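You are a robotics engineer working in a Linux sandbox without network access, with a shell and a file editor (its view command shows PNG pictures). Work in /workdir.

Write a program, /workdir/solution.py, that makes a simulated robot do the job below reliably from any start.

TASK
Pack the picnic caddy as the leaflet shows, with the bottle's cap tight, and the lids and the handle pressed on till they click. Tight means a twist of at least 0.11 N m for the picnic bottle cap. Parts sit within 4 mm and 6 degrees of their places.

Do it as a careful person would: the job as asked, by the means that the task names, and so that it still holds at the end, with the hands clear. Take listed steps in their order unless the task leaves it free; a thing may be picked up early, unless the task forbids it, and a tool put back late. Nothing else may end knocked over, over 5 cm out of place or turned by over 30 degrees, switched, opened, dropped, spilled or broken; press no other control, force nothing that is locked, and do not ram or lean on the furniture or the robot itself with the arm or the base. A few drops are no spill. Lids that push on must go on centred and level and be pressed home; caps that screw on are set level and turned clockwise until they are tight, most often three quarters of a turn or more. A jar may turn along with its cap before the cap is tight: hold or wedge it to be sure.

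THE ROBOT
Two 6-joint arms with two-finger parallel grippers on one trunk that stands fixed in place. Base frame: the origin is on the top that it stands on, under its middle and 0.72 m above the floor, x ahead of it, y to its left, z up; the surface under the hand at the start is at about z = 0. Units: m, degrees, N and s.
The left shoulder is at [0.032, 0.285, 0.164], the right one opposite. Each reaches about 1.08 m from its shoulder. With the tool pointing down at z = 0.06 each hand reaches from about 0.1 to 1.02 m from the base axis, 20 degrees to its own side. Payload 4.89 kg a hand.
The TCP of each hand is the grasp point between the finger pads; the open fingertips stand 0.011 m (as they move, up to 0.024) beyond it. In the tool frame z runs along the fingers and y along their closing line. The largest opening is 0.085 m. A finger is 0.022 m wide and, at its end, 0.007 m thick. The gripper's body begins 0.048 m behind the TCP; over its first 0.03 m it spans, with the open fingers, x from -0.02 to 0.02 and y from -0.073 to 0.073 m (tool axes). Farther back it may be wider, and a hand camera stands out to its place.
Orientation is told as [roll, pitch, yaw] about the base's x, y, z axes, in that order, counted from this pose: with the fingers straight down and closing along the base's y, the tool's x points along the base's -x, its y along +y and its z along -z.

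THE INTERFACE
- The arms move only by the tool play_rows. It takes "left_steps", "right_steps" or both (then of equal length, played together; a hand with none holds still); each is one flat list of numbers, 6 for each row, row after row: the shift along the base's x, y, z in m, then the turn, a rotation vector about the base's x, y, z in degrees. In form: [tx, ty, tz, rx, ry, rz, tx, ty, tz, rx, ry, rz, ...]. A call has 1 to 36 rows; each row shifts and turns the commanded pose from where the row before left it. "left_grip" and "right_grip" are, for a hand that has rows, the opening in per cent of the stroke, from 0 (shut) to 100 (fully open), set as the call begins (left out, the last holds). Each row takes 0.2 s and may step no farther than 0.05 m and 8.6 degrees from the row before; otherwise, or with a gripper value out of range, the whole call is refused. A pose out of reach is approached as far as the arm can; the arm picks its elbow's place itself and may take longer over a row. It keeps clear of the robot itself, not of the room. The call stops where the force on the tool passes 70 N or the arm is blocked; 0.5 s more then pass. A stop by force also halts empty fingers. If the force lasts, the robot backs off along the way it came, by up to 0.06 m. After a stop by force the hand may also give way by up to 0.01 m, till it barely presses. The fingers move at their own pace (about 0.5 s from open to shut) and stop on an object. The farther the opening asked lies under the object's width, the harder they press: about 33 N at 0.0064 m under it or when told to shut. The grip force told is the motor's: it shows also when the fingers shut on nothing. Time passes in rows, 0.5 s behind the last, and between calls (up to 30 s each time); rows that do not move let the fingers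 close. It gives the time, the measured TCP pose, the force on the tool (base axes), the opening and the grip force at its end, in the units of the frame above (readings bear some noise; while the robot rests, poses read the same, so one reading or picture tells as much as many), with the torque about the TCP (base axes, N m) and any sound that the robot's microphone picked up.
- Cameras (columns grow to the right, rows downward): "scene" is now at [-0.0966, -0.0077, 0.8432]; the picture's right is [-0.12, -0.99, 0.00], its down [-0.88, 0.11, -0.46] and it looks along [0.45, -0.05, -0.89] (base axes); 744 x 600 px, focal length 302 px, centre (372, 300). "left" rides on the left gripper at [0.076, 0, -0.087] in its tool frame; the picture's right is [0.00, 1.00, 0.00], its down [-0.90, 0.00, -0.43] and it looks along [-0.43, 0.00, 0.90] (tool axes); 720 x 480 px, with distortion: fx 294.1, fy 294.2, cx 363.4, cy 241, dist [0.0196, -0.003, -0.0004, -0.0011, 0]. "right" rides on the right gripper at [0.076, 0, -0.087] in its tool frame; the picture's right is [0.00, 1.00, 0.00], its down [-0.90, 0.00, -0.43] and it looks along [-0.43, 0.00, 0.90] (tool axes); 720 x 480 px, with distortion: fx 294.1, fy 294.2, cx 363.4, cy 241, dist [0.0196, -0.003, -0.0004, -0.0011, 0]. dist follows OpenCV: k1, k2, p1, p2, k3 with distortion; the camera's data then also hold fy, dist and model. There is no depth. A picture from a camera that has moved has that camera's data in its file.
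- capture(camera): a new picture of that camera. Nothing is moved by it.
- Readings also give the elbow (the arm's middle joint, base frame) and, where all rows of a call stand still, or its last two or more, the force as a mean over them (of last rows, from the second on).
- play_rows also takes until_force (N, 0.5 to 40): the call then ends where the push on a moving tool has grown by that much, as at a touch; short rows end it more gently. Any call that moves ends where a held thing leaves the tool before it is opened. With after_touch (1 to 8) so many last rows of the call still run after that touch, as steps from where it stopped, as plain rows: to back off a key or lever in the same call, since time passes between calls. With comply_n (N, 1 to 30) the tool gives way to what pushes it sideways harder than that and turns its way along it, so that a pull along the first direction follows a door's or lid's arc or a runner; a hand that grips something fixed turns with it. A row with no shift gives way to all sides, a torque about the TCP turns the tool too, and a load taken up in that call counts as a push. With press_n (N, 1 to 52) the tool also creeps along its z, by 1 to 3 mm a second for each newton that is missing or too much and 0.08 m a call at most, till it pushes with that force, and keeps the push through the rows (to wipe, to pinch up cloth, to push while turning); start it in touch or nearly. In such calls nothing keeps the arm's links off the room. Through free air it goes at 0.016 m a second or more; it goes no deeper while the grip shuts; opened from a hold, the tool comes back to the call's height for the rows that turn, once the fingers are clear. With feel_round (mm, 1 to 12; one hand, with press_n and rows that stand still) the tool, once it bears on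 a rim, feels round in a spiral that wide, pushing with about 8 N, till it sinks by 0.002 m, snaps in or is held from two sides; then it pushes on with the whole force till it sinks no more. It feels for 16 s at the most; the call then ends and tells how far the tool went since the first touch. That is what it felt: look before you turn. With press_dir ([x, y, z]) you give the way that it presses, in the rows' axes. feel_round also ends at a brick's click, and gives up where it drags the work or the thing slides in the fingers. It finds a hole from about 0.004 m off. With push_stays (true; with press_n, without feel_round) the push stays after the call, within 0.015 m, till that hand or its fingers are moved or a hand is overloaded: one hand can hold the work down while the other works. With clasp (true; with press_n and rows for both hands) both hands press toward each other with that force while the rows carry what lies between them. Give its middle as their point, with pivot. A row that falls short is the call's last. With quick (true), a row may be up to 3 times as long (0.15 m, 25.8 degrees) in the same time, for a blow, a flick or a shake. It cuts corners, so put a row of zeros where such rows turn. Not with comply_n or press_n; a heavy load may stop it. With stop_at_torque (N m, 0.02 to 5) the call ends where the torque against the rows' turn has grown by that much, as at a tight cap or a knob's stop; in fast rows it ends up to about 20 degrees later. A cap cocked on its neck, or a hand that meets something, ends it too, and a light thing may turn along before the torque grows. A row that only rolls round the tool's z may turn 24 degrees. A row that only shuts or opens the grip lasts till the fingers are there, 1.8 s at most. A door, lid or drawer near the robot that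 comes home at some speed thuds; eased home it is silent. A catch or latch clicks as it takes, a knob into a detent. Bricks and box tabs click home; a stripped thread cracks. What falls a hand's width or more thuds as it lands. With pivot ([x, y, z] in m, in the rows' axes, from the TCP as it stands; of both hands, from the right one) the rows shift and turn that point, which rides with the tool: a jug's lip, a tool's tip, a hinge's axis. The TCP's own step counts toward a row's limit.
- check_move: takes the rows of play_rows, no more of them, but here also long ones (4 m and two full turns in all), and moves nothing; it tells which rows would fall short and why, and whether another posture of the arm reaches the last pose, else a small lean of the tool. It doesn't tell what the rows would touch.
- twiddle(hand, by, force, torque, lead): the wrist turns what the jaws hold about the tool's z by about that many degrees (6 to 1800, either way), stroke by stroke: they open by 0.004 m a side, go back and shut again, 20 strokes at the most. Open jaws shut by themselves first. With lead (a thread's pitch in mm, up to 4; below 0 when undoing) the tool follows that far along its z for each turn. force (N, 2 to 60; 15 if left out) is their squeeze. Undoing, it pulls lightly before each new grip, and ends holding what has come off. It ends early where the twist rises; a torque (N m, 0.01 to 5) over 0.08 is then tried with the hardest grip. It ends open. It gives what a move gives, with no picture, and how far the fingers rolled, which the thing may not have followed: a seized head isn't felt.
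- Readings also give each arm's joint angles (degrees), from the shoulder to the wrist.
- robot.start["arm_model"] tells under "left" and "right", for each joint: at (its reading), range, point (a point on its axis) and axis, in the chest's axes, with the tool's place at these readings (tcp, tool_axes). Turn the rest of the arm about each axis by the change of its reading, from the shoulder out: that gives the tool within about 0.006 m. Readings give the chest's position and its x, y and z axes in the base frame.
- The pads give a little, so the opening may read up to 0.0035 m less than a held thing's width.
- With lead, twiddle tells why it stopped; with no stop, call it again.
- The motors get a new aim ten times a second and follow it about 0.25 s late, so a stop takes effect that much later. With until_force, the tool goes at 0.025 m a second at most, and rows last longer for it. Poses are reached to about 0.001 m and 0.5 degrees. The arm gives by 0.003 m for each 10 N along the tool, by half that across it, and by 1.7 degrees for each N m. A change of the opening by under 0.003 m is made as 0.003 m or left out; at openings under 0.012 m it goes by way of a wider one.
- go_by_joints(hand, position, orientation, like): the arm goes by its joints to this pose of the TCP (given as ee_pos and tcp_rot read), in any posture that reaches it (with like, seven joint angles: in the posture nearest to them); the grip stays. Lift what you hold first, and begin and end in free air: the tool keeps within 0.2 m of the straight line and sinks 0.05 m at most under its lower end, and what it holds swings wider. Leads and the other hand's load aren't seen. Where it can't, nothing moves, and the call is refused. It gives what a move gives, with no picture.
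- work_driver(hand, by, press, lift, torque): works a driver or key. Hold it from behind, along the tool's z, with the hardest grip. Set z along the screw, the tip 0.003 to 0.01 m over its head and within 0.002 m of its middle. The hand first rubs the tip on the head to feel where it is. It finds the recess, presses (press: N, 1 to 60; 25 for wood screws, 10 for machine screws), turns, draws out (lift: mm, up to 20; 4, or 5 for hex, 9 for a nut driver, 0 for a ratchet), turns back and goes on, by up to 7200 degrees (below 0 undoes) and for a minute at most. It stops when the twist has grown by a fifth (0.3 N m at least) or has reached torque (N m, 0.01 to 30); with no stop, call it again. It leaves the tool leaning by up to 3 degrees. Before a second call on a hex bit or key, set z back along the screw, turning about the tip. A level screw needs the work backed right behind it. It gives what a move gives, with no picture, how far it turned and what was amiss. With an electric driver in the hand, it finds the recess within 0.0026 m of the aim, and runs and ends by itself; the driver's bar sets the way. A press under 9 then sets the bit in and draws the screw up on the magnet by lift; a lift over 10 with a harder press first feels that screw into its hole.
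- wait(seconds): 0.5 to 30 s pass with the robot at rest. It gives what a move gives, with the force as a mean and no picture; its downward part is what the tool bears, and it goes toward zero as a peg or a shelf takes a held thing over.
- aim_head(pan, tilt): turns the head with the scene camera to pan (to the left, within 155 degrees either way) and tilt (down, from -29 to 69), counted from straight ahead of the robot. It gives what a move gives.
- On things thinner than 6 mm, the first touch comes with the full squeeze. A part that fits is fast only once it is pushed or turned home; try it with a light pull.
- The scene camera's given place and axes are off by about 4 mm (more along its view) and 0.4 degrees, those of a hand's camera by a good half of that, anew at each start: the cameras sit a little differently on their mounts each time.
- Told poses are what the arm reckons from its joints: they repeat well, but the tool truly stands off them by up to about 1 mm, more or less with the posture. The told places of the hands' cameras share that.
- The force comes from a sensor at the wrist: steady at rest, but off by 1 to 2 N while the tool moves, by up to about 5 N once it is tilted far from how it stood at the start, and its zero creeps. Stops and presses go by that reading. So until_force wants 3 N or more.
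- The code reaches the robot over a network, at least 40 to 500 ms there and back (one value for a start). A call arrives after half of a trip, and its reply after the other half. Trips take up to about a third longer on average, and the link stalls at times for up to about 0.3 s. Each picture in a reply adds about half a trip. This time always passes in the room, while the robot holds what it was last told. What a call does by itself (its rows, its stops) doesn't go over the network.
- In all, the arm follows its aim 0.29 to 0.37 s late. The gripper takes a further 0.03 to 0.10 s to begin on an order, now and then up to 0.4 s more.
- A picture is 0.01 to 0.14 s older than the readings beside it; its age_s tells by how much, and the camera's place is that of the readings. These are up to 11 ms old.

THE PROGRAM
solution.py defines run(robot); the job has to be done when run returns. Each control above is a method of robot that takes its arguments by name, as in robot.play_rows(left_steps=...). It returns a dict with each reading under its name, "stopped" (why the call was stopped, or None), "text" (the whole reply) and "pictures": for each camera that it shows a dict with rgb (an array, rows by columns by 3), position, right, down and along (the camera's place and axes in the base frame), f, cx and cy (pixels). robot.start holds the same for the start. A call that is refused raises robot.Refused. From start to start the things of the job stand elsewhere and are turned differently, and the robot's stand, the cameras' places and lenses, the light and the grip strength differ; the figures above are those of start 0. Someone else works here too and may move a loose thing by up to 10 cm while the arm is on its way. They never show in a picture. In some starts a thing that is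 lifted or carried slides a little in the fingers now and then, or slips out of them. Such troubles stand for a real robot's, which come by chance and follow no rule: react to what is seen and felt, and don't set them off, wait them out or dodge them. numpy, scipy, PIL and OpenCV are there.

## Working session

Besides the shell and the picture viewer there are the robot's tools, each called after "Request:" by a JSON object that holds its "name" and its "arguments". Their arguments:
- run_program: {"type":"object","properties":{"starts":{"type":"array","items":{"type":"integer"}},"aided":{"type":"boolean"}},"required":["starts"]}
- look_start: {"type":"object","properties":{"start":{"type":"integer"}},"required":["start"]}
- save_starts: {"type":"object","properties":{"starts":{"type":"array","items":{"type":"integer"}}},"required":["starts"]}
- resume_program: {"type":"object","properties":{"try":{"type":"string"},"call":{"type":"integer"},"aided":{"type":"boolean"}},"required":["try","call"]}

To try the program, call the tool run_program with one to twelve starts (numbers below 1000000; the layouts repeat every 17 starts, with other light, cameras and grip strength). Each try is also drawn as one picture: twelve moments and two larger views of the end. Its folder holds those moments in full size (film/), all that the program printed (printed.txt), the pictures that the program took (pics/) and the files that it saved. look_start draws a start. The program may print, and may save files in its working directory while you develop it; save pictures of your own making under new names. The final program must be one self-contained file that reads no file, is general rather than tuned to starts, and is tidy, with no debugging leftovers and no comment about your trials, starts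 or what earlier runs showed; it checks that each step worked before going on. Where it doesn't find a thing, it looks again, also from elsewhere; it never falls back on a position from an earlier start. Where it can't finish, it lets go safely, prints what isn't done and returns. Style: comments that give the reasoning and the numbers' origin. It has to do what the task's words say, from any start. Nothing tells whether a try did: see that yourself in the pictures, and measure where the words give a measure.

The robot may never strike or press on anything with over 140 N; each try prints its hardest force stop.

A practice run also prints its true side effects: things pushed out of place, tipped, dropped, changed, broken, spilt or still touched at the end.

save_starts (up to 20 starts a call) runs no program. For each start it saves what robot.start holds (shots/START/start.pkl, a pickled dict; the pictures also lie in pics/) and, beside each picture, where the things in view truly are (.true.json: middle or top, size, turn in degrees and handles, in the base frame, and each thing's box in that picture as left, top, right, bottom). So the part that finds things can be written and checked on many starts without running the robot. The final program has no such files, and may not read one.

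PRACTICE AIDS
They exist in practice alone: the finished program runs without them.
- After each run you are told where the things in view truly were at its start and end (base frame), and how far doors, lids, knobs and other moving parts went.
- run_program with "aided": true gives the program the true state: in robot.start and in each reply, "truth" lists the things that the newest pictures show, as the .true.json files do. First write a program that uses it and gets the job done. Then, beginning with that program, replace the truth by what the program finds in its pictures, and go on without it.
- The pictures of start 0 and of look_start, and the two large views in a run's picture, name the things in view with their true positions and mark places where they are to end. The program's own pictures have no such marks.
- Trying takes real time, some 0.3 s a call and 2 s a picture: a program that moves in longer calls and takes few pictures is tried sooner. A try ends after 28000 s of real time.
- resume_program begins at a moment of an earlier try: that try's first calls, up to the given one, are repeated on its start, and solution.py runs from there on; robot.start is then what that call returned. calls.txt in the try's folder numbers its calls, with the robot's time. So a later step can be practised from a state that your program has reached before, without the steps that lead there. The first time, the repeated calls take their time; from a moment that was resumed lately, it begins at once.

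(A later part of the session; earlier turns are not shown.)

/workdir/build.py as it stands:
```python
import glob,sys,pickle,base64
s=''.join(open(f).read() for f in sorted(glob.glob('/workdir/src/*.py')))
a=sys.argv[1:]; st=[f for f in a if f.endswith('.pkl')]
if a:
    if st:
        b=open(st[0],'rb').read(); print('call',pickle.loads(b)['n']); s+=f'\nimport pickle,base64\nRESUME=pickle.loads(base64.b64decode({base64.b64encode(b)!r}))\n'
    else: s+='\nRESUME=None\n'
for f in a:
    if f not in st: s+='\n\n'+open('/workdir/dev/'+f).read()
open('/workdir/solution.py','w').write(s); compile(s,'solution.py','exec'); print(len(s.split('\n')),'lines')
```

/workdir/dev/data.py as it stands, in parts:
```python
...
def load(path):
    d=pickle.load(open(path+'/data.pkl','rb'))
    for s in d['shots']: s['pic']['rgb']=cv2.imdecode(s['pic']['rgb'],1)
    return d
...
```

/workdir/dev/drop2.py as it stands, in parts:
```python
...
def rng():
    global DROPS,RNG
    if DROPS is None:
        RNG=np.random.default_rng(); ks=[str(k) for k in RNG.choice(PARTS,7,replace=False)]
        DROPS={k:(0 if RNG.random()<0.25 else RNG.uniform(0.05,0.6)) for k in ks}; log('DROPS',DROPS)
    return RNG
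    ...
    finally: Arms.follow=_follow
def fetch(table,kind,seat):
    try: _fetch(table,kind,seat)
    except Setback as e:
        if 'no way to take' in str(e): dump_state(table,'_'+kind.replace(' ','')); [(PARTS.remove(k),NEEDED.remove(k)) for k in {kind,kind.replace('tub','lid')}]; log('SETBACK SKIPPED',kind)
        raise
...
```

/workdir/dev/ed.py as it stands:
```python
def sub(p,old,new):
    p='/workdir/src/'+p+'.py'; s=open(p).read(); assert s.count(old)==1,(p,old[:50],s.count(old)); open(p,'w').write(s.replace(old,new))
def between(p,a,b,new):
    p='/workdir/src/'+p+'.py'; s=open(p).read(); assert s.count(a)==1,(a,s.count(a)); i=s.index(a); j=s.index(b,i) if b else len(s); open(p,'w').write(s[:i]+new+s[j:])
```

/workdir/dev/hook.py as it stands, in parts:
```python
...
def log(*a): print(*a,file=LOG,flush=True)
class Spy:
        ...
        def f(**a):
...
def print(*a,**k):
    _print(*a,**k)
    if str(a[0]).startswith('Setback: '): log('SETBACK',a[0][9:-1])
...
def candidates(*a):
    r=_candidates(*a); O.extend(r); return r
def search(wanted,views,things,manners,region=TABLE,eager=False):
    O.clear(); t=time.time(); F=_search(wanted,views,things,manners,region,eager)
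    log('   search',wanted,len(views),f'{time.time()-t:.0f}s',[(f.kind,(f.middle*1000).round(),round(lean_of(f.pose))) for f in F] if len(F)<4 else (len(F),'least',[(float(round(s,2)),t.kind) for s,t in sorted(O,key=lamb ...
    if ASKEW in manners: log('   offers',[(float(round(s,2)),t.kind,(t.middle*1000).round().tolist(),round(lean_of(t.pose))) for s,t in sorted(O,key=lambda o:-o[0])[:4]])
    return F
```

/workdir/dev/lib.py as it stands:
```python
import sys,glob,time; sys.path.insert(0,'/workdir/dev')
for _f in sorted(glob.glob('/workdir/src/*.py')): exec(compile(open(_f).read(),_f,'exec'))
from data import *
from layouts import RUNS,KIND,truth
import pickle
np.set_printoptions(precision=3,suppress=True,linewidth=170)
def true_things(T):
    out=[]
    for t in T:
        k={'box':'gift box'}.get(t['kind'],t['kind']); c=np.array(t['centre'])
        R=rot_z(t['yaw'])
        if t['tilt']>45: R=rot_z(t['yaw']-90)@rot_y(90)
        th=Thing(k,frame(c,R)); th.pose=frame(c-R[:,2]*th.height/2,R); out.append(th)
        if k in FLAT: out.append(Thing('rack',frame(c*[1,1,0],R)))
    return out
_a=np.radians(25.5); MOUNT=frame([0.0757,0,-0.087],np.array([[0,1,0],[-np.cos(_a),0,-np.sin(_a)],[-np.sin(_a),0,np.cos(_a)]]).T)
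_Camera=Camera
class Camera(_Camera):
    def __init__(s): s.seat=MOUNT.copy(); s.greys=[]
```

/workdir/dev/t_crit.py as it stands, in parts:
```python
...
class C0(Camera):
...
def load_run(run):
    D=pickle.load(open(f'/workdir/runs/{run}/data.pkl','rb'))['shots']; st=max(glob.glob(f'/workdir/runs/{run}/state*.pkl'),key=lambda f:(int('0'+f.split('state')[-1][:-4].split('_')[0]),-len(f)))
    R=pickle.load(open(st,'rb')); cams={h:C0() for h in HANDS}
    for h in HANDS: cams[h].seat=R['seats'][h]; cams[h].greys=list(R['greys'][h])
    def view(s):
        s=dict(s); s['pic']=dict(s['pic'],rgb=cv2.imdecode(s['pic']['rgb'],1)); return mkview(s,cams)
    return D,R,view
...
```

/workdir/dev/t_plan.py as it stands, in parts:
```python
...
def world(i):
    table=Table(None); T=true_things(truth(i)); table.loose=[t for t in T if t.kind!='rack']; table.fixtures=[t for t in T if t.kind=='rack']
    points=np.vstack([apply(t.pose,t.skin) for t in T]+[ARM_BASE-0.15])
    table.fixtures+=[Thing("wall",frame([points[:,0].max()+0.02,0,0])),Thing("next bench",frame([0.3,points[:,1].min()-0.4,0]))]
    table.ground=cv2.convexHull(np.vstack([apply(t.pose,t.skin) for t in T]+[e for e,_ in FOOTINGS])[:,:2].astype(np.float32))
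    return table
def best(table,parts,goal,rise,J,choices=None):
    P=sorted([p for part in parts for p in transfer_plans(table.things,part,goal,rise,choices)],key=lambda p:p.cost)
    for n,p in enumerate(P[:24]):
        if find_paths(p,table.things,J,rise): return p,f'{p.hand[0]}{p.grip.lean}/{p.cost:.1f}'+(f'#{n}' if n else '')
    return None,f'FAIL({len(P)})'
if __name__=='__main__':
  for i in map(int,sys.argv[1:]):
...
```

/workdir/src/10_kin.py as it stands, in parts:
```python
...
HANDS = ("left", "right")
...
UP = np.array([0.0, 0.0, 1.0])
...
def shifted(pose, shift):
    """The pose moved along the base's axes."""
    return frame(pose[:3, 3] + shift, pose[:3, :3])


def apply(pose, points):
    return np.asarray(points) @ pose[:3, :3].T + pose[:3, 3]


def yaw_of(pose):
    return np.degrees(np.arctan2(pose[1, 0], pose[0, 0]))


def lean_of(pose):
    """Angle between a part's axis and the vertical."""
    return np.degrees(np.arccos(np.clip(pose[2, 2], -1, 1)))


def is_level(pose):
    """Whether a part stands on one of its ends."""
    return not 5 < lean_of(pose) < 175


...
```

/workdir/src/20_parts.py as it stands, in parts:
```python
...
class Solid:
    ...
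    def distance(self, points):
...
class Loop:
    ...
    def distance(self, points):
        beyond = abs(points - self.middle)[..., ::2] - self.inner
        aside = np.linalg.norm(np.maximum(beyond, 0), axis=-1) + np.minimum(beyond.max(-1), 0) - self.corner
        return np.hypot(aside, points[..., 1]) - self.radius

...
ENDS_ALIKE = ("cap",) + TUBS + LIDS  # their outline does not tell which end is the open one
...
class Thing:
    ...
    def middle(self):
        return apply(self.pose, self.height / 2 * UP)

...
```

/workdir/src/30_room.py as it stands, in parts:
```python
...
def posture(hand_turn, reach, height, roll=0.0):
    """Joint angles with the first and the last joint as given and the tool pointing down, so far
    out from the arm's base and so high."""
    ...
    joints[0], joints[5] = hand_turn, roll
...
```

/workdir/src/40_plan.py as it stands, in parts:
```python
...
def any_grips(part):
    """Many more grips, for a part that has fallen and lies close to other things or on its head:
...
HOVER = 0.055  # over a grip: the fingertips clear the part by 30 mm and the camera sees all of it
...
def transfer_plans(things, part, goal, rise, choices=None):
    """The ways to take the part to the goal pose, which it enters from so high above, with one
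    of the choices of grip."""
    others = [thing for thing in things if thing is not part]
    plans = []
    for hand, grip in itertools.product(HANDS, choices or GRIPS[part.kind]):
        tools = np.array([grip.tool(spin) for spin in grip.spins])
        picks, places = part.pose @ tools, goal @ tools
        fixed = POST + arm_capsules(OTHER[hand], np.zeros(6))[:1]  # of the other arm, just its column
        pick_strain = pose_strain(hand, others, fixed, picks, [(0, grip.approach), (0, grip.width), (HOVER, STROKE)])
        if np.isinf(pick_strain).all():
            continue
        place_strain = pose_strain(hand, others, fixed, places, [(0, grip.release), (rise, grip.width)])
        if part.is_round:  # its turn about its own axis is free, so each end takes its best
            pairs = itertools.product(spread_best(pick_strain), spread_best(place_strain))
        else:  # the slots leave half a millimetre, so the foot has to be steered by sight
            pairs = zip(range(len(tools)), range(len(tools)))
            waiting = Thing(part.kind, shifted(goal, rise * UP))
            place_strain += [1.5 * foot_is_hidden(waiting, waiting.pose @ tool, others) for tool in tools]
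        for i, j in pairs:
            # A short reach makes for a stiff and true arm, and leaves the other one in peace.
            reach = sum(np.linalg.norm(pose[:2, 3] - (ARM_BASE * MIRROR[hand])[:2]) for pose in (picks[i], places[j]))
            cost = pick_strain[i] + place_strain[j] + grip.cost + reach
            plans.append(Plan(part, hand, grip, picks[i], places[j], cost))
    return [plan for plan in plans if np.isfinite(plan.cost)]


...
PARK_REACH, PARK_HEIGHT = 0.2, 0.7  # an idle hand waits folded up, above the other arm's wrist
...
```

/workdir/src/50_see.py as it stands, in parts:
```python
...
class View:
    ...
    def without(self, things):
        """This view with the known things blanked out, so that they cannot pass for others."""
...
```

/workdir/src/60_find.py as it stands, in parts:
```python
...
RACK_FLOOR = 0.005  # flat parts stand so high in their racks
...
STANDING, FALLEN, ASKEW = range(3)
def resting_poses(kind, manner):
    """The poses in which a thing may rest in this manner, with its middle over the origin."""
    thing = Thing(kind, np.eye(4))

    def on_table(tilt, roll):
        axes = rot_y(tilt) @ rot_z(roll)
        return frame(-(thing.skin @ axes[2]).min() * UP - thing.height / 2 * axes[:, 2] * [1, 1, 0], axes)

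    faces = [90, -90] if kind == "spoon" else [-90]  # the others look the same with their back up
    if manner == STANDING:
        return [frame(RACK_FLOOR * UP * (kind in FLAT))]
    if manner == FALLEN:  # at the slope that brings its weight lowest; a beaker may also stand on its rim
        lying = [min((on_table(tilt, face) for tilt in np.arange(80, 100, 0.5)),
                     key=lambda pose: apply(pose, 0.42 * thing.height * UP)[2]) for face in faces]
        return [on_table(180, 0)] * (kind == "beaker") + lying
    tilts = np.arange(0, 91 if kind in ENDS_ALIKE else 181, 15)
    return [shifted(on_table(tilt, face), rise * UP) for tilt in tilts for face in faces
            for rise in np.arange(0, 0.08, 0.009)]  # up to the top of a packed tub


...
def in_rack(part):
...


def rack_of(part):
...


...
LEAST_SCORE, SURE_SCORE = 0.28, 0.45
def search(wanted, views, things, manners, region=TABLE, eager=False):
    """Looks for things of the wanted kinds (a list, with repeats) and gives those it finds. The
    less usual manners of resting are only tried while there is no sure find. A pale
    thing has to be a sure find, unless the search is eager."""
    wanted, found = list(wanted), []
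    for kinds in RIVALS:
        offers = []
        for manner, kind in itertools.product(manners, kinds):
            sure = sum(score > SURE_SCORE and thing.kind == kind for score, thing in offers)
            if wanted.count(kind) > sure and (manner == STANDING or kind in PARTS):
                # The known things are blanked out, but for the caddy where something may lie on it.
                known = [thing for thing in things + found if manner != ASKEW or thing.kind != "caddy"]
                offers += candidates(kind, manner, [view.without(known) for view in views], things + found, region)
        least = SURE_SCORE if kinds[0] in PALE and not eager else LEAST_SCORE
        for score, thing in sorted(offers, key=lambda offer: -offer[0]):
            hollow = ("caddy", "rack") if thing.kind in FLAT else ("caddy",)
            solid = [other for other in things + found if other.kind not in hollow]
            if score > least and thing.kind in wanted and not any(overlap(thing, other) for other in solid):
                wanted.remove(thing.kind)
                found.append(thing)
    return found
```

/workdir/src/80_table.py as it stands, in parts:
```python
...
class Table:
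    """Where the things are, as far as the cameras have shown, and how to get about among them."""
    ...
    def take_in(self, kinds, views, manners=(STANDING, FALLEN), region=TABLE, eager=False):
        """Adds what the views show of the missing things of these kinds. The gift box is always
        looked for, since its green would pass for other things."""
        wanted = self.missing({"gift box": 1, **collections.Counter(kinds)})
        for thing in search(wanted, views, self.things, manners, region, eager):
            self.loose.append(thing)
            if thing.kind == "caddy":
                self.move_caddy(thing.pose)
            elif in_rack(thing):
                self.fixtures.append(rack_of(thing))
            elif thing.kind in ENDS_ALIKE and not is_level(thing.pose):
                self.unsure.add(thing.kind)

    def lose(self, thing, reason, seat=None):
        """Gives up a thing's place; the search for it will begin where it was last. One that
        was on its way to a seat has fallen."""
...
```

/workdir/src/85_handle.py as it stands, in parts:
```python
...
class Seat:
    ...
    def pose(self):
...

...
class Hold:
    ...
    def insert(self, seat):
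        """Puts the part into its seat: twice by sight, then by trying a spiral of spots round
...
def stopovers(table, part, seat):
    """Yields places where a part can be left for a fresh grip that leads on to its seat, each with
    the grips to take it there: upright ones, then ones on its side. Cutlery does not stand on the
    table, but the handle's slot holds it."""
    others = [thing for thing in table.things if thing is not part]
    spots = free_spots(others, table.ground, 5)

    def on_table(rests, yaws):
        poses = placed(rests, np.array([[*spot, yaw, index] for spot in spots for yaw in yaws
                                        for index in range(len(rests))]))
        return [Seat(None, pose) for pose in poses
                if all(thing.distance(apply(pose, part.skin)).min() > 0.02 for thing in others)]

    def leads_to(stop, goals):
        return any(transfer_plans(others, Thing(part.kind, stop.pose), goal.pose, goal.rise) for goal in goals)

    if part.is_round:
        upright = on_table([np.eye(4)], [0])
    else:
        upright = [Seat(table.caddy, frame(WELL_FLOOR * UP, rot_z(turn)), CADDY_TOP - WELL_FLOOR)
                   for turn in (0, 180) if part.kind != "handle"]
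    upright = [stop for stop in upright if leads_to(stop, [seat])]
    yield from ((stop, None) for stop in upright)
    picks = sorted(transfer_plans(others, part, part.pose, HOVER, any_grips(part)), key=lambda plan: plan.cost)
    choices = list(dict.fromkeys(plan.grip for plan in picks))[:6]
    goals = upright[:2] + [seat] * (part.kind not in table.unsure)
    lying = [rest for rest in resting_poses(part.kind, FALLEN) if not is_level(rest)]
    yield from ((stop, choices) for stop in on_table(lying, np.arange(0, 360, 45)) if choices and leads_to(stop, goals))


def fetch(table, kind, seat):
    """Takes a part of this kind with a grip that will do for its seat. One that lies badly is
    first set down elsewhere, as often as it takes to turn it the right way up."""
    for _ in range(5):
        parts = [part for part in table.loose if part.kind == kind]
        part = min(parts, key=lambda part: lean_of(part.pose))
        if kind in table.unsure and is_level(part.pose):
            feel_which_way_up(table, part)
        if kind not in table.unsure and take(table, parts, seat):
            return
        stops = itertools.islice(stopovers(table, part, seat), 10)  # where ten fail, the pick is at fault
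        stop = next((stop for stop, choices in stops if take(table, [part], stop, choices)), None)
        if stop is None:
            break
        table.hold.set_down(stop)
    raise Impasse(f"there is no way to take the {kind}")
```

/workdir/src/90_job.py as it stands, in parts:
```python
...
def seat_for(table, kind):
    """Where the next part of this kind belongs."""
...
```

Request:
{"name": "run_program", "arguments": {"starts": [2,6,7,9,10], "aided": true}}

```text
start 2: the program ran to its end; ended at 1330 s after 625 calls; force stops 0; side effects: none; picture: runs/035_start2/film.png
truly, at the start (base frame, m): picnic caddy middle [0.37, 0.005, 0.018], turned 176.0 degrees; small picnic tub middle [0.215, -0.136, 0.025], turned 15.0 degrees; medium picnic tub middle [0.392, 0.465, 0.03], turned -51.0 degrees; large picnic tub middle [0.353, 0.281, 0.035], turned -25.0 degrees; picnic bottle middle [0.277, -0.534, 0.083], turned 169.0 degrees; picnic beaker middle [0.558, -0.292, 0.034], turned -50.0 degrees; picnic beaker middle [0.21, 0.162, 0.034], turned 81.0 degrees; picnic fork middle [0.282, -0.406, 0.074], turned -90.0 degrees; picnic spoon middle [0.278, -0.354, 0.073], turned -90.0 degrees; small tub lid middle [0.445, 0.294, 0.007], turned 113.0 degrees; medium tub lid middle [0.278, 0.425, 0.007], turned -129.0 degrees; large tub lid middle [0.219, 0.264, 0.007], turned -47.0 degrees; picnic bottle cap middle [0.145, -0.301, 0.011], turned 32.0 degrees; caddy handle middle [0.42, -0.4, 0.108], turned -90.0 degrees; leaflet middle [0.67, 0.256, 0.133], turned -91.0 degrees
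truly, at the end (base frame, m): picnic caddy middle [0.37, 0.005, 0.018], turned 176.0 degrees; small picnic tub middle [0.454, 0.041, 0.031], turned -73.0 degrees; medium picnic tub middle [0.374, 0.048, 0.036], turned -75.0 degrees; large picnic tub middle [0.294, 0.054, 0.041], turned -19.0 degrees; picnic bottle middle [0.448, -0.041, 0.089], turned -140.0 degrees; picnic beaker middle [0.289, -0.03, 0.04], turned 19.0 degrees; picnic beaker middle [0.289, -0.03, 0.077], turned 77.0 degrees; picnic fork middle [0.389, -0.047, 0.075], turned -4.0 degrees; picnic spoon middle [0.345, -0.044, 0.074], turned 176.0 degrees; small tub lid middle [0.454, 0.041, 0.053], turned 10.0 degrees; medium tub lid middle [0.374, 0.048, 0.063], turned -103.0 degrees; large tub lid middle [0.294, 0.054, 0.073], turned -61.0 degrees; picnic bottle cap middle [0.448, -0.041, 0.165], turned 116.0 degrees; caddy handle middle [0.37, 0.005, 0.11], turned 176.0 degrees
Setback: the bottle has slipped out of the fingers.
Setback: the cap has slipped out of the fingers.
Setback: the beaker is not where it was.
Setback: the beaker has slipped out of the fingers.
Setback: the fork has slipped out of the fingers.
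Setback: the small tub has slipped out of the fingers.
Setback: the small lid has slipped out of the fingers.
The caddy is packed.
calls 625 shots 140 sim 1330s real 1171s

start 6: the program ran to its end; ended at 1270 s after 632 calls; force stops 0; side effects: none; picture: runs/035_start6/film.png
truly, at the start (base frame, m): picnic caddy middle [0.466, -0.039, 0.018], turned 89.0 degrees; small picnic tub middle [0.2, 0.204, 0.025], turned 16.0 degrees; medium picnic tub middle [0.294, 0.364, 0.03], turned 9.0 degrees; large picnic tub middle [0.346, 0.268, 0.035], turned 20.0 degrees; picnic bottle middle [0.234, 0.022, 0.083], turned -75.0 degrees; picnic beaker middle [0.156, -0.097, 0.034], turned -7.0 degrees; picnic beaker middle [0.493, 0.204, 0.034], turned 86.0 degrees; picnic fork middle [0.282, -0.356, 0.074], turned -90.0 degrees; picnic spoon middle [0.278, -0.304, 0.073], turned -90.0 degrees; small tub lid middle [0.516, 0.321, 0.007], turned -157.0 degrees; medium tub lid middle [0.292, 0.135, 0.007], turned -150.0 degrees; large tub lid middle [0.403, 0.139, 0.007], turned -118.0 degrees; picnic bottle cap middle [0.339, 0.049, 0.011], turned 172.0 degrees; caddy handle middle [0.42, -0.35, 0.108], turned -90.0 degrees; leaflet middle [0.666, 0.318, 0.133], turned -92.0 degrees
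truly, at the end (base frame, m): picnic caddy middle [0.466, -0.038, 0.018], turned 89.0 degrees; picnic bottle middle [0.426, -0.117, 0.089], turned -106.0 degrees; picnic beaker middle [0.426, 0.042, 0.077], turned 60.0 degrees; picnic beaker middle [0.427, 0.043, 0.04], turned 84.0 degrees; picnic fork middle [0.414, -0.059, 0.075], turned 89.0 degrees; picnic spoon middle [0.416, -0.015, 0.074], turned 89.0 degrees; small tub lid middle [0.509, -0.118, 0.053], turned -18.0 degrees; medium tub lid middle [0.51, -0.039, 0.063], turned 178.0 degrees; large tub lid middle [0.511, 0.04, 0.073], turned -50.0 degrees; picnic bottle cap middle [0.426, -0.117, 0.165], turned 131.0 degrees; caddy handle middle [0.466, -0.038, 0.11], turned -90.0 degrees
Setback: the cap has slipped out of the fingers.
Setback: the beaker has slipped out of the fingers.
Setback: the spoon has slipped out of the fingers.
Setback: the fork has slipped out of the fingers.
Setback: the small lid has slipped out of the fingers.
Setback: the medium lid has slipped out of the fingers.
Setback: the handle has slipped out of the fingers.
The caddy is packed.
calls 632 shots 141 sim 1270s real 1133s

start 7: the program ran to its end; ended at 1671 s after 719 calls; force stops 0; side effects: none; picture: runs/035_start7/film.png
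truly, at the start (base frame, m): picnic caddy middle [0.316, -0.027, 0.018], turned 175.0 degrees; small picnic tub middle [0.401, 0.105, 0.025], turned 163.0 degrees; medium picnic tub middle [0.507, 0.244, 0.03], turned 52.0 degrees; large picnic tub middle [0.531, -0.044, 0.035], turned 55.0 degrees; picnic bottle middle [0.516, -0.259, 0.083], turned 32.0 degrees; picnic beaker middle [0.334, 0.204, 0.034], turned -5.0 degrees; picnic fork middle [0.282, -0.356, 0.074], turned -90.0 degrees; picnic spoon middle [0.278, -0.304, 0.073], turned -90.0 degrees; small tub lid middle [0.402, 0.32, 0.007], turned -59.0 degrees; medium tub lid middle [0.312, 0.333, 0.007], turned -178.0 degrees; large tub lid middle [0.121, 0.158, 0.007], turned -29.0 degrees; picnic bottle cap middle [0.499, -0.345, 0.011], turned 43.0 degrees; caddy handle middle [0.42, -0.35, 0.108], turned -90.0 degrees; leaflet middle [0.679, 0.253, 0.133], turned -94.0 degrees; picnic gift box middle [0.71, -0.5, 0.105], turned -86.0 degrees
truly, at the end (base frame, m): 
Setback: the cap has slipped out of the fingers.
Setback: there is no way to take the cap.
Setback: the beaker has slipped out of the fingers.
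Setback: the fork has slipped out of the fingers.
Setback: there is no way to take the fork.
Setback: the medium tub has slipped out of the fingers.
Setback: the medium tub was not between the fingers.
Setback: the medium lid has slipped out of the fingers.
Setback: the medium lid is not where it was.
Setback: the large lid has slipped out of the fingers.
Setback: the handle has slipped out of the fingers.
The caddy is packed.
calls 719 shots 157 sim 1671s real 1571s

start 9: the program ran to its end; ended at 1996 s after 809 calls; force stops 0; side effects: none; picture: runs/035_start9/film.png
truly, at the start (base frame, m): picnic caddy middle [0.287, 0.027, 0.018], turned -2.0 degrees; medium picnic tub middle [0.489, 0.088, 0.03], turned 112.0 degrees; large picnic tub middle [0.477, -0.126, 0.035], turned -71.0 degrees; picnic bottle middle [0.581, -0.108, 0.083], turned 43.0 degrees; picnic beaker middle [0.32, -0.175, 0.034], turned 148.0 degrees; picnic beaker middle [0.509, 0.19, 0.034], turned -51.0 degrees; picnic fork middle [0.282, -0.356, 0.074], turned -90.0 degrees; picnic spoon middle [0.278, -0.304, 0.073], turned -90.0 degrees; small tub lid middle [0.339, 0.168, 0.007], turned -108.0 degrees; large tub lid middle [0.494, 0.414, 0.007], turned -107.0 degrees; picnic bottle cap middle [0.172, -0.247, 0.011], turned 22.0 degrees; caddy handle middle [0.42, -0.35, 0.108], turned -90.0 degrees; leaflet middle [0.687, 0.227, 0.133], turned -95.0 degrees; picnic gift box middle [0.71, -0.5, 0.105], turned -86.0 degrees
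truly, at the end (base frame, m): picnic caddy middle [0.287, 0.027, 0.018], turned -2.0 degrees; medium picnic tub middle [0.285, -0.017, 0.036], turned 79.0 degrees; large picnic tub middle [0.366, -0.019, 0.041], turned -85.0 degrees; picnic bottle middle [0.209, 0.069, 0.089], turned 66.0 degrees; picnic beaker middle [0.368, 0.066, 0.077], turned -95.0 degrees; picnic beaker middle [0.368, 0.066, 0.04], turned -50.0 degrees; picnic fork middle [0.266, 0.078, 0.075], turned -2.0 degrees; picnic spoon middle [0.311, 0.076, 0.074], turned -2.0 degrees; small tub lid middle [0.205, -0.013, 0.053], turned 53.0 degrees; medium tub lid middle [0.285, -0.017, 0.063], turned -30.0 degrees; large tub lid middle [0.366, -0.019, 0.073], turned -139.0 degrees; picnic bottle cap middle [0.209, 0.069, 0.165], turned 93.0 degrees; caddy handle middle [0.287, 0.027, 0.11], turned -2.0 degrees
Setback: the bottle has slipped out of the fingers.
Setback: the beaker has slipped out of the fingers.
Setback: the small tub has slipped out of the fingers.
Setback: the small tub has slipped out of the fingers.
Setback: the large tub has slipped out of the fingers.
Setback: the large tub has slipped out of the fingers.
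Setback: the medium lid has slipped out of the fingers.
Setback: the medium lid has slipped out of the fingers.
Setback: the large lid has slipped out of the fingers.
Setback: the handle has slipped out of the fingers.
The caddy is packed.
calls 809 shots 172 sim 1996s real 1718s

start 10: the program ran to its end; ended at 1203 s after 581 calls; force stops 0; side effects: none; picture: runs/035_start10/film.png
truly, at the start (base frame, m): picnic caddy middle [0.358, -0.075, 0.018], turned -92.0 degrees; small picnic tub middle [0.387, 0.228, 0.025], turned -34.0 degrees; medium picnic tub middle [0.482, 0.13, 0.03], turned -119.0 degrees; large picnic tub middle [0.523, -0.037, 0.035], turned -144.0 degrees; picnic bottle middle [0.546, -0.255, 0.083], turned 149.0 degrees; picnic beaker middle [0.212, -0.019, 0.034], turned 170.0 degrees; picnic beaker middle [0.428, 0.387, 0.034], turned -22.0 degrees; picnic fork middle [0.282, -0.456, 0.074], turned -90.0 degrees; picnic spoon middle [0.278, -0.404, 0.073], turned -90.0 degrees; small tub lid middle [0.207, 0.125, 0.007], turned 13.0 degrees; medium tub lid middle [0.609, -0.116, 0.007], turned -169.0 degrees; large tub lid middle [0.301, 0.299, 0.007], turned 4.0 degrees; picnic bottle cap middle [0.637, -0.366, 0.011], turned -1.0 degrees; caddy handle middle [0.42, -0.45, 0.108], turned -90.0 degrees; leaflet middle [0.703, 0.165, 0.133], turned -94.0 degrees; picnic gift box middle [0.71, -0.6, 0.105], turned -86.0 degrees
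truly, at the end (base frame, m): picnic caddy middle [0.358, -0.075, 0.018], turned -92.0 degrees; small picnic tub middle [0.319, 0.007, 0.031], turned -6.0 degrees; medium picnic tub middle [0.316, -0.073, 0.036], turned -51.0 degrees; large picnic tub middle [0.313, -0.154, 0.041], turned 146.0 degrees; picnic bottle middle [0.402, 0.003, 0.089], turned 164.0 degrees; picnic beaker middle [0.396, -0.155, 0.04], turned 128.0 degrees; picnic beaker middle [0.396, -0.155, 0.077], turned -23.0 degrees; picnic fork middle [0.284, -0.456, 0.073], turned -90.0 degrees; picnic spoon middle [0.407, -0.098, 0.074], turned -92.0 degrees; small tub lid middle [0.319, 0.007, 0.053], turned 42.0 degrees; medium tub lid middle [0.316, -0.073, 0.063], turned 110.0 degrees; large tub lid middle [0.313, -0.154, 0.073], turned -66.0 degrees; picnic bottle cap middle [0.402, 0.003, 0.165], turned 86.0 degrees; caddy handle middle [0.358, -0.075, 0.11], turned -92.0 degrees
Setback: the bottle has slipped out of the fingers.
Setback: the beaker is not where it was.
Setback: the fork has slipped out of the fingers.
Setback: there is no way to take the fork.
Setback: the large tub has slipped out of the fingers.
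Setback: the small lid has slipped out of the fingers.
Setback: the medium lid has slipped out of the fingers.
Setback: the large lid has slipped out of the fingers.
Setback: the handle has slipped out of the fingers.
The caddy is packed.
calls 581 shots 135 sim 1203s real 1154s
```

```bash
cd /workdir && ./sm 035 | sed 's/!!the [a-z ]* has slipped out of the fingers/!!/g' | cut -c1-900; for r in 035_start7:cap 035_start7:fork 035_start10:fork; do echo "#### $r"; awk -v k="DROP ${r#*:}" '$0==k{f=1} f&&/true|search|offers|SKIPPED/{print} f&&/SKIPPED/{exit}' runs/${r%:*}/log.txt | cut -c1-250 | sed 's/  */ /g'; done; ls runs/035_start7/state_* runs/035_start10/state_*
```

```text
-- runs/035_start10
bottle <r0> DROP !!;bottle <r0> z0;cap <r0> z0;tighten the cap <l0> 185 209 209 115!;beaker <r0> z0;beaker <l0> !!the beaker is not where it was;beaker <l0> z0;spoon <r0> z0;fork <r10> DROP !!;fork !!SKIPPED fork !!there is no way to take the fork;small tub <l0> z0;medium tub <l0> z0;large tub <r0> DROP !!;large tub <r0> <l0> z0;small lid <l0> DROP !!;small lid <l0> <r0> z1 (snap@15);medium lid <r0> DROP (thud) !!;medium lid <r0> <r0> z1 (snap@15);large lid <r0> DROP (thud) !!;large lid <l0> <l0> z1 (snap@25);handle <r10> DROP !!;handle <r10> z31 z4 (snap@25)
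-- runs/035_start2
bottle <r0> DROP (thud) !!;bottle <l-40> z-3;cap <l15> DROP !!;cap <l0> <r30> z0;tighten the cap <r0> 155 210 210 138!;beaker <l0> !!the beaker is not where it was;beaker <r0> DROP (thud) !!;beaker <r0> z0;beaker <r0> z0;spoon <r0> z0;fork <r0> DROP (thud) !!;fork <l90> =>89 z0 <r60> =>0 z1 <r0> z0;small tub <r0> DROP (thud) !!;small tub <r0> <r0> z0;medium tub <l0> z0;large tub <l0> z0;small lid <l0> DROP !!;small lid <l0> <l15> z1 (snap@15);medium lid <r0> z1 (snap@25);large lid <r0> z1 (snap@25);handle <r10> z2 (snap@25)
-- runs/035_start6
bottle <r0> z0;cap <r0> DROP (thud) !!;cap <l0> <r0> z0;tighten the cap <r0> 95 210 210 197!;beaker <r0> DROP (thud) !!;beaker <l0> z0;beaker <l60> z2;spoon <r0> DROP (thud) !!;spoon <r0> z-2;fork <r0> DROP (thud) !!;fork <r0> z5;small tub <r0> z0;medium tub <r0> z0;large tub <l0> z0;small lid <l0> DROP !!;small lid <l0> <r0> z1 (snap@25);medium lid <l0> DROP !!;medium lid <l0> <r0> z1 (snap@15);large lid <l0> z10 z2 (snap@25);handle <r10> DROP (thud) !!;handle <r-90> =>92 z0 <l60> z28 z4;press the handle <r10> (snap@15)
-- runs/035_start7
bottle <r0> z0;cap <r0> DROP (thud) !!;cap <r90> =>89 z0 <r-45> =>0 z0 <r0> !!SKIPPED cap !!there is no way to take the cap;beaker <l0> DROP (thud) !!;beaker <r0> z0;beaker <r60> z3;spoon <r0> z0;fork <r0> DROP !!;fork !!SKIPPED fork !!there is no way to take the fork;small tub <l0> z0;medium tub <l0> DROP (thud) !!;medium tub <l45> !!the medium tub was not between the fingers;medium tub <l-90> =>89 z0 <l45> =>0 z1 <l0> <r0> z0;large tub <r0> z0;small lid <l0> z1 (snap@25);medium lid <l15> DROP !!;medium lid <l0> !!the medium lid is not where it was;medium lid <l0> <l135> =>89 z1 <l-45> z0 (snap@25);large lid <r0> DROP !!;large lid <r0> <l15> z2 (snap@15);handle <r10> DROP (thud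) !!;handle <r90> =>92 z0 <l60> z29 z3;press the handle <r10> (snap@25)
-- runs/035_start9
bottle <r0> DROP (thud) !!;bottle <l0> z1;cap <l0> z0;tighten the cap <l0> 186 210 210 111!;beaker <r0> DROP !!;beaker <l0> z0;beaker <r90> =>83 z0 <r60> z2;spoon <r0> z0;fork <r0> z0;small tub <l20> DROP !!;small tub <r112> =>89 z0 <r60> =>0 (thud) LEFT !!;small tub <r90> =>89 z1 <r60> =>0 z1 <r0> <r135> =>89 z-1 <r60> z1;medium tub <l0> z0;large tub <r0> DROP !!;large tub <r0> <l0> LEFT !!;large tub <l0> <r20> z0;small lid <l0> z1 (snap@15);medium lid <r0> DROP !!;medium lid <r0> <l135> =>89 z1 <l45> LEFT !!;medium lid <l0> <l135> =>89 z1 <l45> z1 (snap@15);large lid <l0> DROP (thud) !!;large lid <l0> <r0> z2 (snap@15);handle <r10> DROP (thud) !!;handle <r10> z4 (snap)
#### 035_start7:cap
 true [('cap', [0.529, -0.259, 0.021], 110.0, 90)]
 search ['cap'] 3 1s [('cap', array([ 528., -260., 21.]), 90)]
 offers [(0.63, 'cap', [528.0, -260.0, 21.0], 90), (0.62, 'cap', [528.0, -260.0, 21.0], 90), (0.35, 'cap', [532.0, -270.0, 21.0], 90), (0.3, 'cap', [547.0, -253.0, 21.0], 90)]
SETBACK SKIPPED cap
#### 035_start7:fork
 true []
 search ['fork'] 3 3s [('fork', array([ 282., -353., 66.]), 180)]
 offers [(0.32, 'fork', [282.0, -353.0, 66.0], 180), (0.32, 'fork', [282.0, -353.0, 66.0], 180), (0.31, 'fork', [279.0, -353.0, 69.0], 0), (0.29, 'fork', [283.0, -355.0, 73.0], 1)]
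SETBACK SKIPPED fork
#### 035_start10:fork
 true [('fork', [0.284, -0.456, 0.073], -90.0, 4)]
 search ['fork'] 3 2s [('fork', array([ 286., -457., 63.]), 180)]
 offers [(0.33, 'fork', [286.0, -457.0, 63.0], 180), (0.31, 'fork', [282.0, -455.0, 72.0], 0), (0.31, 'fork', [282.0, -455.0, 72.0], 0), (0.28, 'fork', [286.0, -456.0, 73.0], 3)]
SETBACK SKIPPED fork
runs/035_start10/state_fork.pkl
runs/035_start7/state_cap.pkl
runs/035_start7/state_fork.pkl
```

```bash
cd /workdir/dev && export OMP_NUM_THREADS=1 OPENBLAS_NUM_THREADS=1 && cat > t_state.py <<'E'
# python t_state.py RUN kind : why is there no way to take it
from t_plan import *
def table_of(path):
    R=pickle.load(open(path,'rb')); t=Table(None); t.loose=[Thing(*a) for a in R['loose']]; t.fixtures=[Thing(*a) for a in R['fixtures']]; t.packed={Thing(k,p):s for k,p,s in R['packed']}; t.ground=R['ground']; return t
if __name__=='__main__':
    kind=sys.argv[2]; t=table_of(f'/workdir/runs/{sys.argv[1]}/state_{kind.replace(" ","")}.pkl'); part=[p for p in t.loose if p.kind==kind][0]; seat=seat_for(t,kind)
    print(part.middle,lean_of(part.pose),sorted((round(o.distance(apply(part.pose,part.skin)).min(),3),o.kind) for o in t.things if o is not part)[:3])
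    others=[o for o in t.things if o is not part]; P=sorted(transfer_plans(others,part,part.pose,HOVER,any_grips(part)),key=lambda p:p.cost)
    print('picks',[(p.hand[0],p.grip.lean,p.grip.twist,round(p.grip.height*1000),round(p.cost,1)) for p in P[:14]]); J={h:posture(-20,PARK_REACH,PARK_HEIGHT,90) for h in HANDS}
    for n,(stop,ch) in enumerate(itertools.islice(stopovers(t,part,seat),14)): print(n,stop.pose[:3,3],round(lean_of(stop.pose)),best(t,[part],stop.pose,stop.rise,J,ch)[1],flush=True)
E
python t_state.py 035_start7 cap; awk '$0=="DROP cap"{f=1} f{print} f&&/SKIPPED/{exit}' ../runs/035_start7/log.txt | tail -16 | cut -c1-200 | sed 's/  */ /g'
```

```text
[ 0.599 -0.219  0.01 ] 180.0 [(np.float64(0.1), 'beaker'), (np.float64(0.1), 'beaker'), (np.float64(0.1), 'bottle')]
picks [('r', -135, 0, -4, np.float64(3.5)), ('r', 135, 0, -4, np.float64(3.7)), ('l', 135, 0, -4, np.float64(5.2))]
0 [ 0.6  -0.22  0.  ] 0 FAIL(0)
1 [ 0.46 -0.22  0.  ] 0 FAIL(0)
2 [ 0.2 -0.2  0. ] 0 FAIL(0)
3 [0.22 0.22 0.  ] 0 FAIL(0)
4 [0.5  0.36 0.  ] 0 FAIL(0)
5 [ 0.593 -0.227  0.021] 90 FAIL(0)
6 [ 0.6   -0.23   0.021] 90 FAIL(0)
7 [ 0.45  -0.22   0.021] 90 FAIL(0)
8 [ 0.453 -0.227  0.021] 90 FAIL(0)
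9 [ 0.46  -0.23   0.021] 90 FAIL(0)
10 [ 0.19  -0.2    0.021] 90 l135/5.1
11 [ 0.193 -0.207  0.021] 90 FAIL(0)
12 [ 0.2   -0.21   0.021] 90 l135/6.6
13 [ 0.207 -0.207  0.021] 90 FAIL(0)
#145 t=342 play_ r n=2 {'right_grip': 62.353} p=[ 606.4 -211.3 28.6] F=[ 0.6 -0.6 0.8] T=[ 0.16 0.02 -0.24] w=53.2/0 
#146 t=344 play_ r n=6 p=[ 606.5 -211.2 83.2] F=[ 0.5 -0.7 0. ] T=[ 0.11 0.08 -0.25] w=53.6/0 
 plan right lean 0 cost 1.15
#147 t=346 play_ r n=2 {'right_grip': 100.0} p=[ 606.5 -211.2 83.1] F=[ 0.5 -0.7 0. ] T=[ 0.11 0.08 -0.24] w=85.3/0 
#149 t=350 play_ r n=16 p=[ 600.1 -219.6 83.4] F=[0.6 1. 1. ] T=[-0.16 0.1 0.02] w=85.3/0 
#150 capture right shot35
 fit cap d=[-0.99 0.73 0. ] r=[0. 0. 0.] share=0.93 n=60 
 fit cap d=[-0.99 0.73 0. ] r=[0. 0. 0.] share=0.93 n=60 
#151 t=352 play_ r n=3 p=[ 599.1 -218.3 67.6] F=[0.3 0.5 0.7] T=[-0.08 0.07 0.03] w=85.3/0 
#152 capture right shot36
 fit cap d=[-0.09 0.22 0. ] r=[0. 0. 0.] share=0.90 n=60 
 fit cap d=[-0.09 0.22 0. ] r=[0. 0. 0.] share=0.90 n=60 
#153 t=354 play_ r n=2 {'right_grip': 0.0} p=[ 599.3 -218.2 69.4] F=[0.2 0.4 1. ] T=[-0.06 0.05 0.01] w=0.0/25 
#154 t=359 play_ r n=17 {'until_force': 4} p=[ 598.6 -218.8 39. ] F=[0.1 0.5 0.9] T=[-0.09 0.04 0.02] w=0.0/25 
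#155 t=361 play_ r n=5 p=[ 599.8 -219. 82.9] F=[0.2 0.9 0.5] T=[-0.14 0.06 0.01] w=0.0/24 
SETBACK SKIPPED cap
```

```bash
cd /workdir && export OMP_NUM_THREADS=1 OPENBLAS_NUM_THREADS=1 && cat > /tmp/e.py <<'E'
import sys,re; sys.path.insert(0,'/workdir/dev')
from ed import *
between('85_handle','    def leads_to(stop, goals):','    if part.is_round:\n        upright','''    def leads_to(stop, goals):
        return any(transfer_plans(others, Thing(part.kind, stop.pose), goal.pose, goal.rise) for goal in goals)

    def within_reach(stops, choices):
        return (stop for stop in stops if transfer_plans(others, part, stop.pose, stop.rise, choices))

''')
sub('85_handle','yield from ((stop, None) for stop in upright)','yield from ((stop, None) for stop in within_reach(upright, None))')
between('85_handle','    lying = [rest for rest in resting_poses(part.kind, FALLEN)','\n\ndef fetch','''    lying = on_table([rest for rest in resting_poses(part.kind, FALLEN) if not is_level(rest)], np.arange(0, 360, 45))
    if choices:
        yield from ((stop, choices) for stop in within_reach(lying, choices) if leads_to(stop, goals))
''')
sub('85_handle','# where ten fail, the pick is at fault','# where ten have no path, none has')
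sub('60_find','''    tilts = np.arange(0, 91 if kind in ENDS_ALIKE else 181, 15)
''','''    tilts = np.arange(0, 91 if kind in ENDS_ALIKE else 121, 15)  # a short fall does not stand a thing on its head
''')
sub('60_find','''            sure = sum(score > SURE_SCORE and thing.kind == kind for score, thing in offers)''','''            sure = sum(score > SURE_SCORE and thing.kind == kind for _, score, thing in offers)''')
sub('60_find','''                offers += candidates(kind, manner, [view.without(known) for view in views], things + found, region)
''','''                spots = candidates(kind, manner, [view.without(known) for view in views], things + found, region)
                # Free to lie anyhow, a model fits a little better by that alone.
                offers += [(score * (0.85 if manner == ASKEW else 1), score, thing) for score, thing in spots]
''')
sub('60_find','for score, thing in sorted(offers, key=lambda offer: -offer[0]):','for _, score, thing in sorted(offers, key=lambda offer: -offer[0]):')
E
python /tmp/e.py && awk 'length>120{print FILENAME": "FNR": "length}' src/*.py; cd dev && time python t_state.py 035_start7 cap && cat > t_refind.py <<'E'
# python t_refind.py RUN kind : redo the search after the drop
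from t_crit import *
from t_state import table_of
import re
run,kind=sys.argv[1:3]; D,R,view=load_run(run); t=table_of(f'/workdir/runs/{run}/state_{kind}.pkl'); L=open(f'/workdir/runs/{run}/log.txt').read()
L=L[L.index('SETBACK the '+kind+' has slipped'):]; n=[int(a) for a in re.findall(r'shot(\d+)',L[:L.index('search')])]
p=[a for a in t.loose if a.kind==kind][0]; t.loose.remove(p)
print([(f.middle,lean_of(f.pose),yaw_of(f.pose),in_rack(f)) for f in search([kind],[view(D[i]) for i in n],t.things,(STANDING,FALLEN,ASKEW),p.middle[:2]+np.array([[-0.2],[0.2]]))])
E
python t_refind.py 035_start7 fork; python t_refind.py 035_start10 fork
```

```text
[ 0.599 -0.219  0.01 ] 180.0 [(np.float64(0.1), 'beaker'), (np.float64(0.1), 'beaker'), (np.float64(0.1), 'bottle')]
picks [('r', -135, 0, -4, np.float64(3.5)), ('r', 135, 0, -4, np.float64(3.7)), ('l', 135, 0, -4, np.float64(5.2))]
0 [ 0.19  -0.2    0.021] 90 l135/5.1
1 [ 0.2   -0.21   0.021] 90 l135/6.6
2 [ 0.21  -0.2    0.021] 90 r-135/3.7
3 [0.22  0.21  0.021] 90 r-135/3.7
4 [0.22  0.23  0.021] 90 r-135/4.0
[(array([ 0.283, -0.355,  0.073]), np.float64(1.8383861081058308), np.float64(-106.17991437532491), np.True_)]
[(array([ 0.282, -0.455,  0.072]), np.float64(0.0), np.float64(-79.24587248627745), np.True_)]
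real	0m15.562s
user	0m15.065s
sys	0m0.472s
```

```bash
cd /workdir && export OMP_NUM_THREADS=1 OPENBLAS_NUM_THREADS=1 && cat > /tmp/e.py <<'E'
import sys,re; sys.path.insert(0,'/workdir/dev')
from ed import *
sub('80_table','''            elif in_rack(thing):
                self.fixtures.append(rack_of(thing))
''','''            elif in_rack(thing):
                rack = next((rack for rack in self.fixtures if abs(rack.pose - thing.pose)[:2, 3].max() < 0.012), None)
                if rack:  # it has fallen back into a slot that was measured from many more sides
                    thing.pose = shifted(rack.pose, RACK_FLOOR * UP)
                else:
                    self.fixtures.append(rack_of(thing))
''')
E
python /tmp/e.py && awk 'length>120{print FILENAME": "FNR": "length}' src/*.py; sed -i "s/ks=\[str(k) for k in RNG.choice(PARTS,7,replace=False)\]/ks=['spoon','fork']+[str(k) for k in RNG.choice(PARTS,6,replace=False)]/; s/0 if RNG.random()<0.25 else/0 if RNG.random()<0.45 else/" dev/drop2.py; python build.py hook.py drop2.py; cd dev; python t_refind.py 035_start7 fork
```

```text
2160 lines
[(array([ 0.283, -0.355,  0.073]), np.float64(1.8383861081058308), np.float64(-106.17991437532491), np.True_)]
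```

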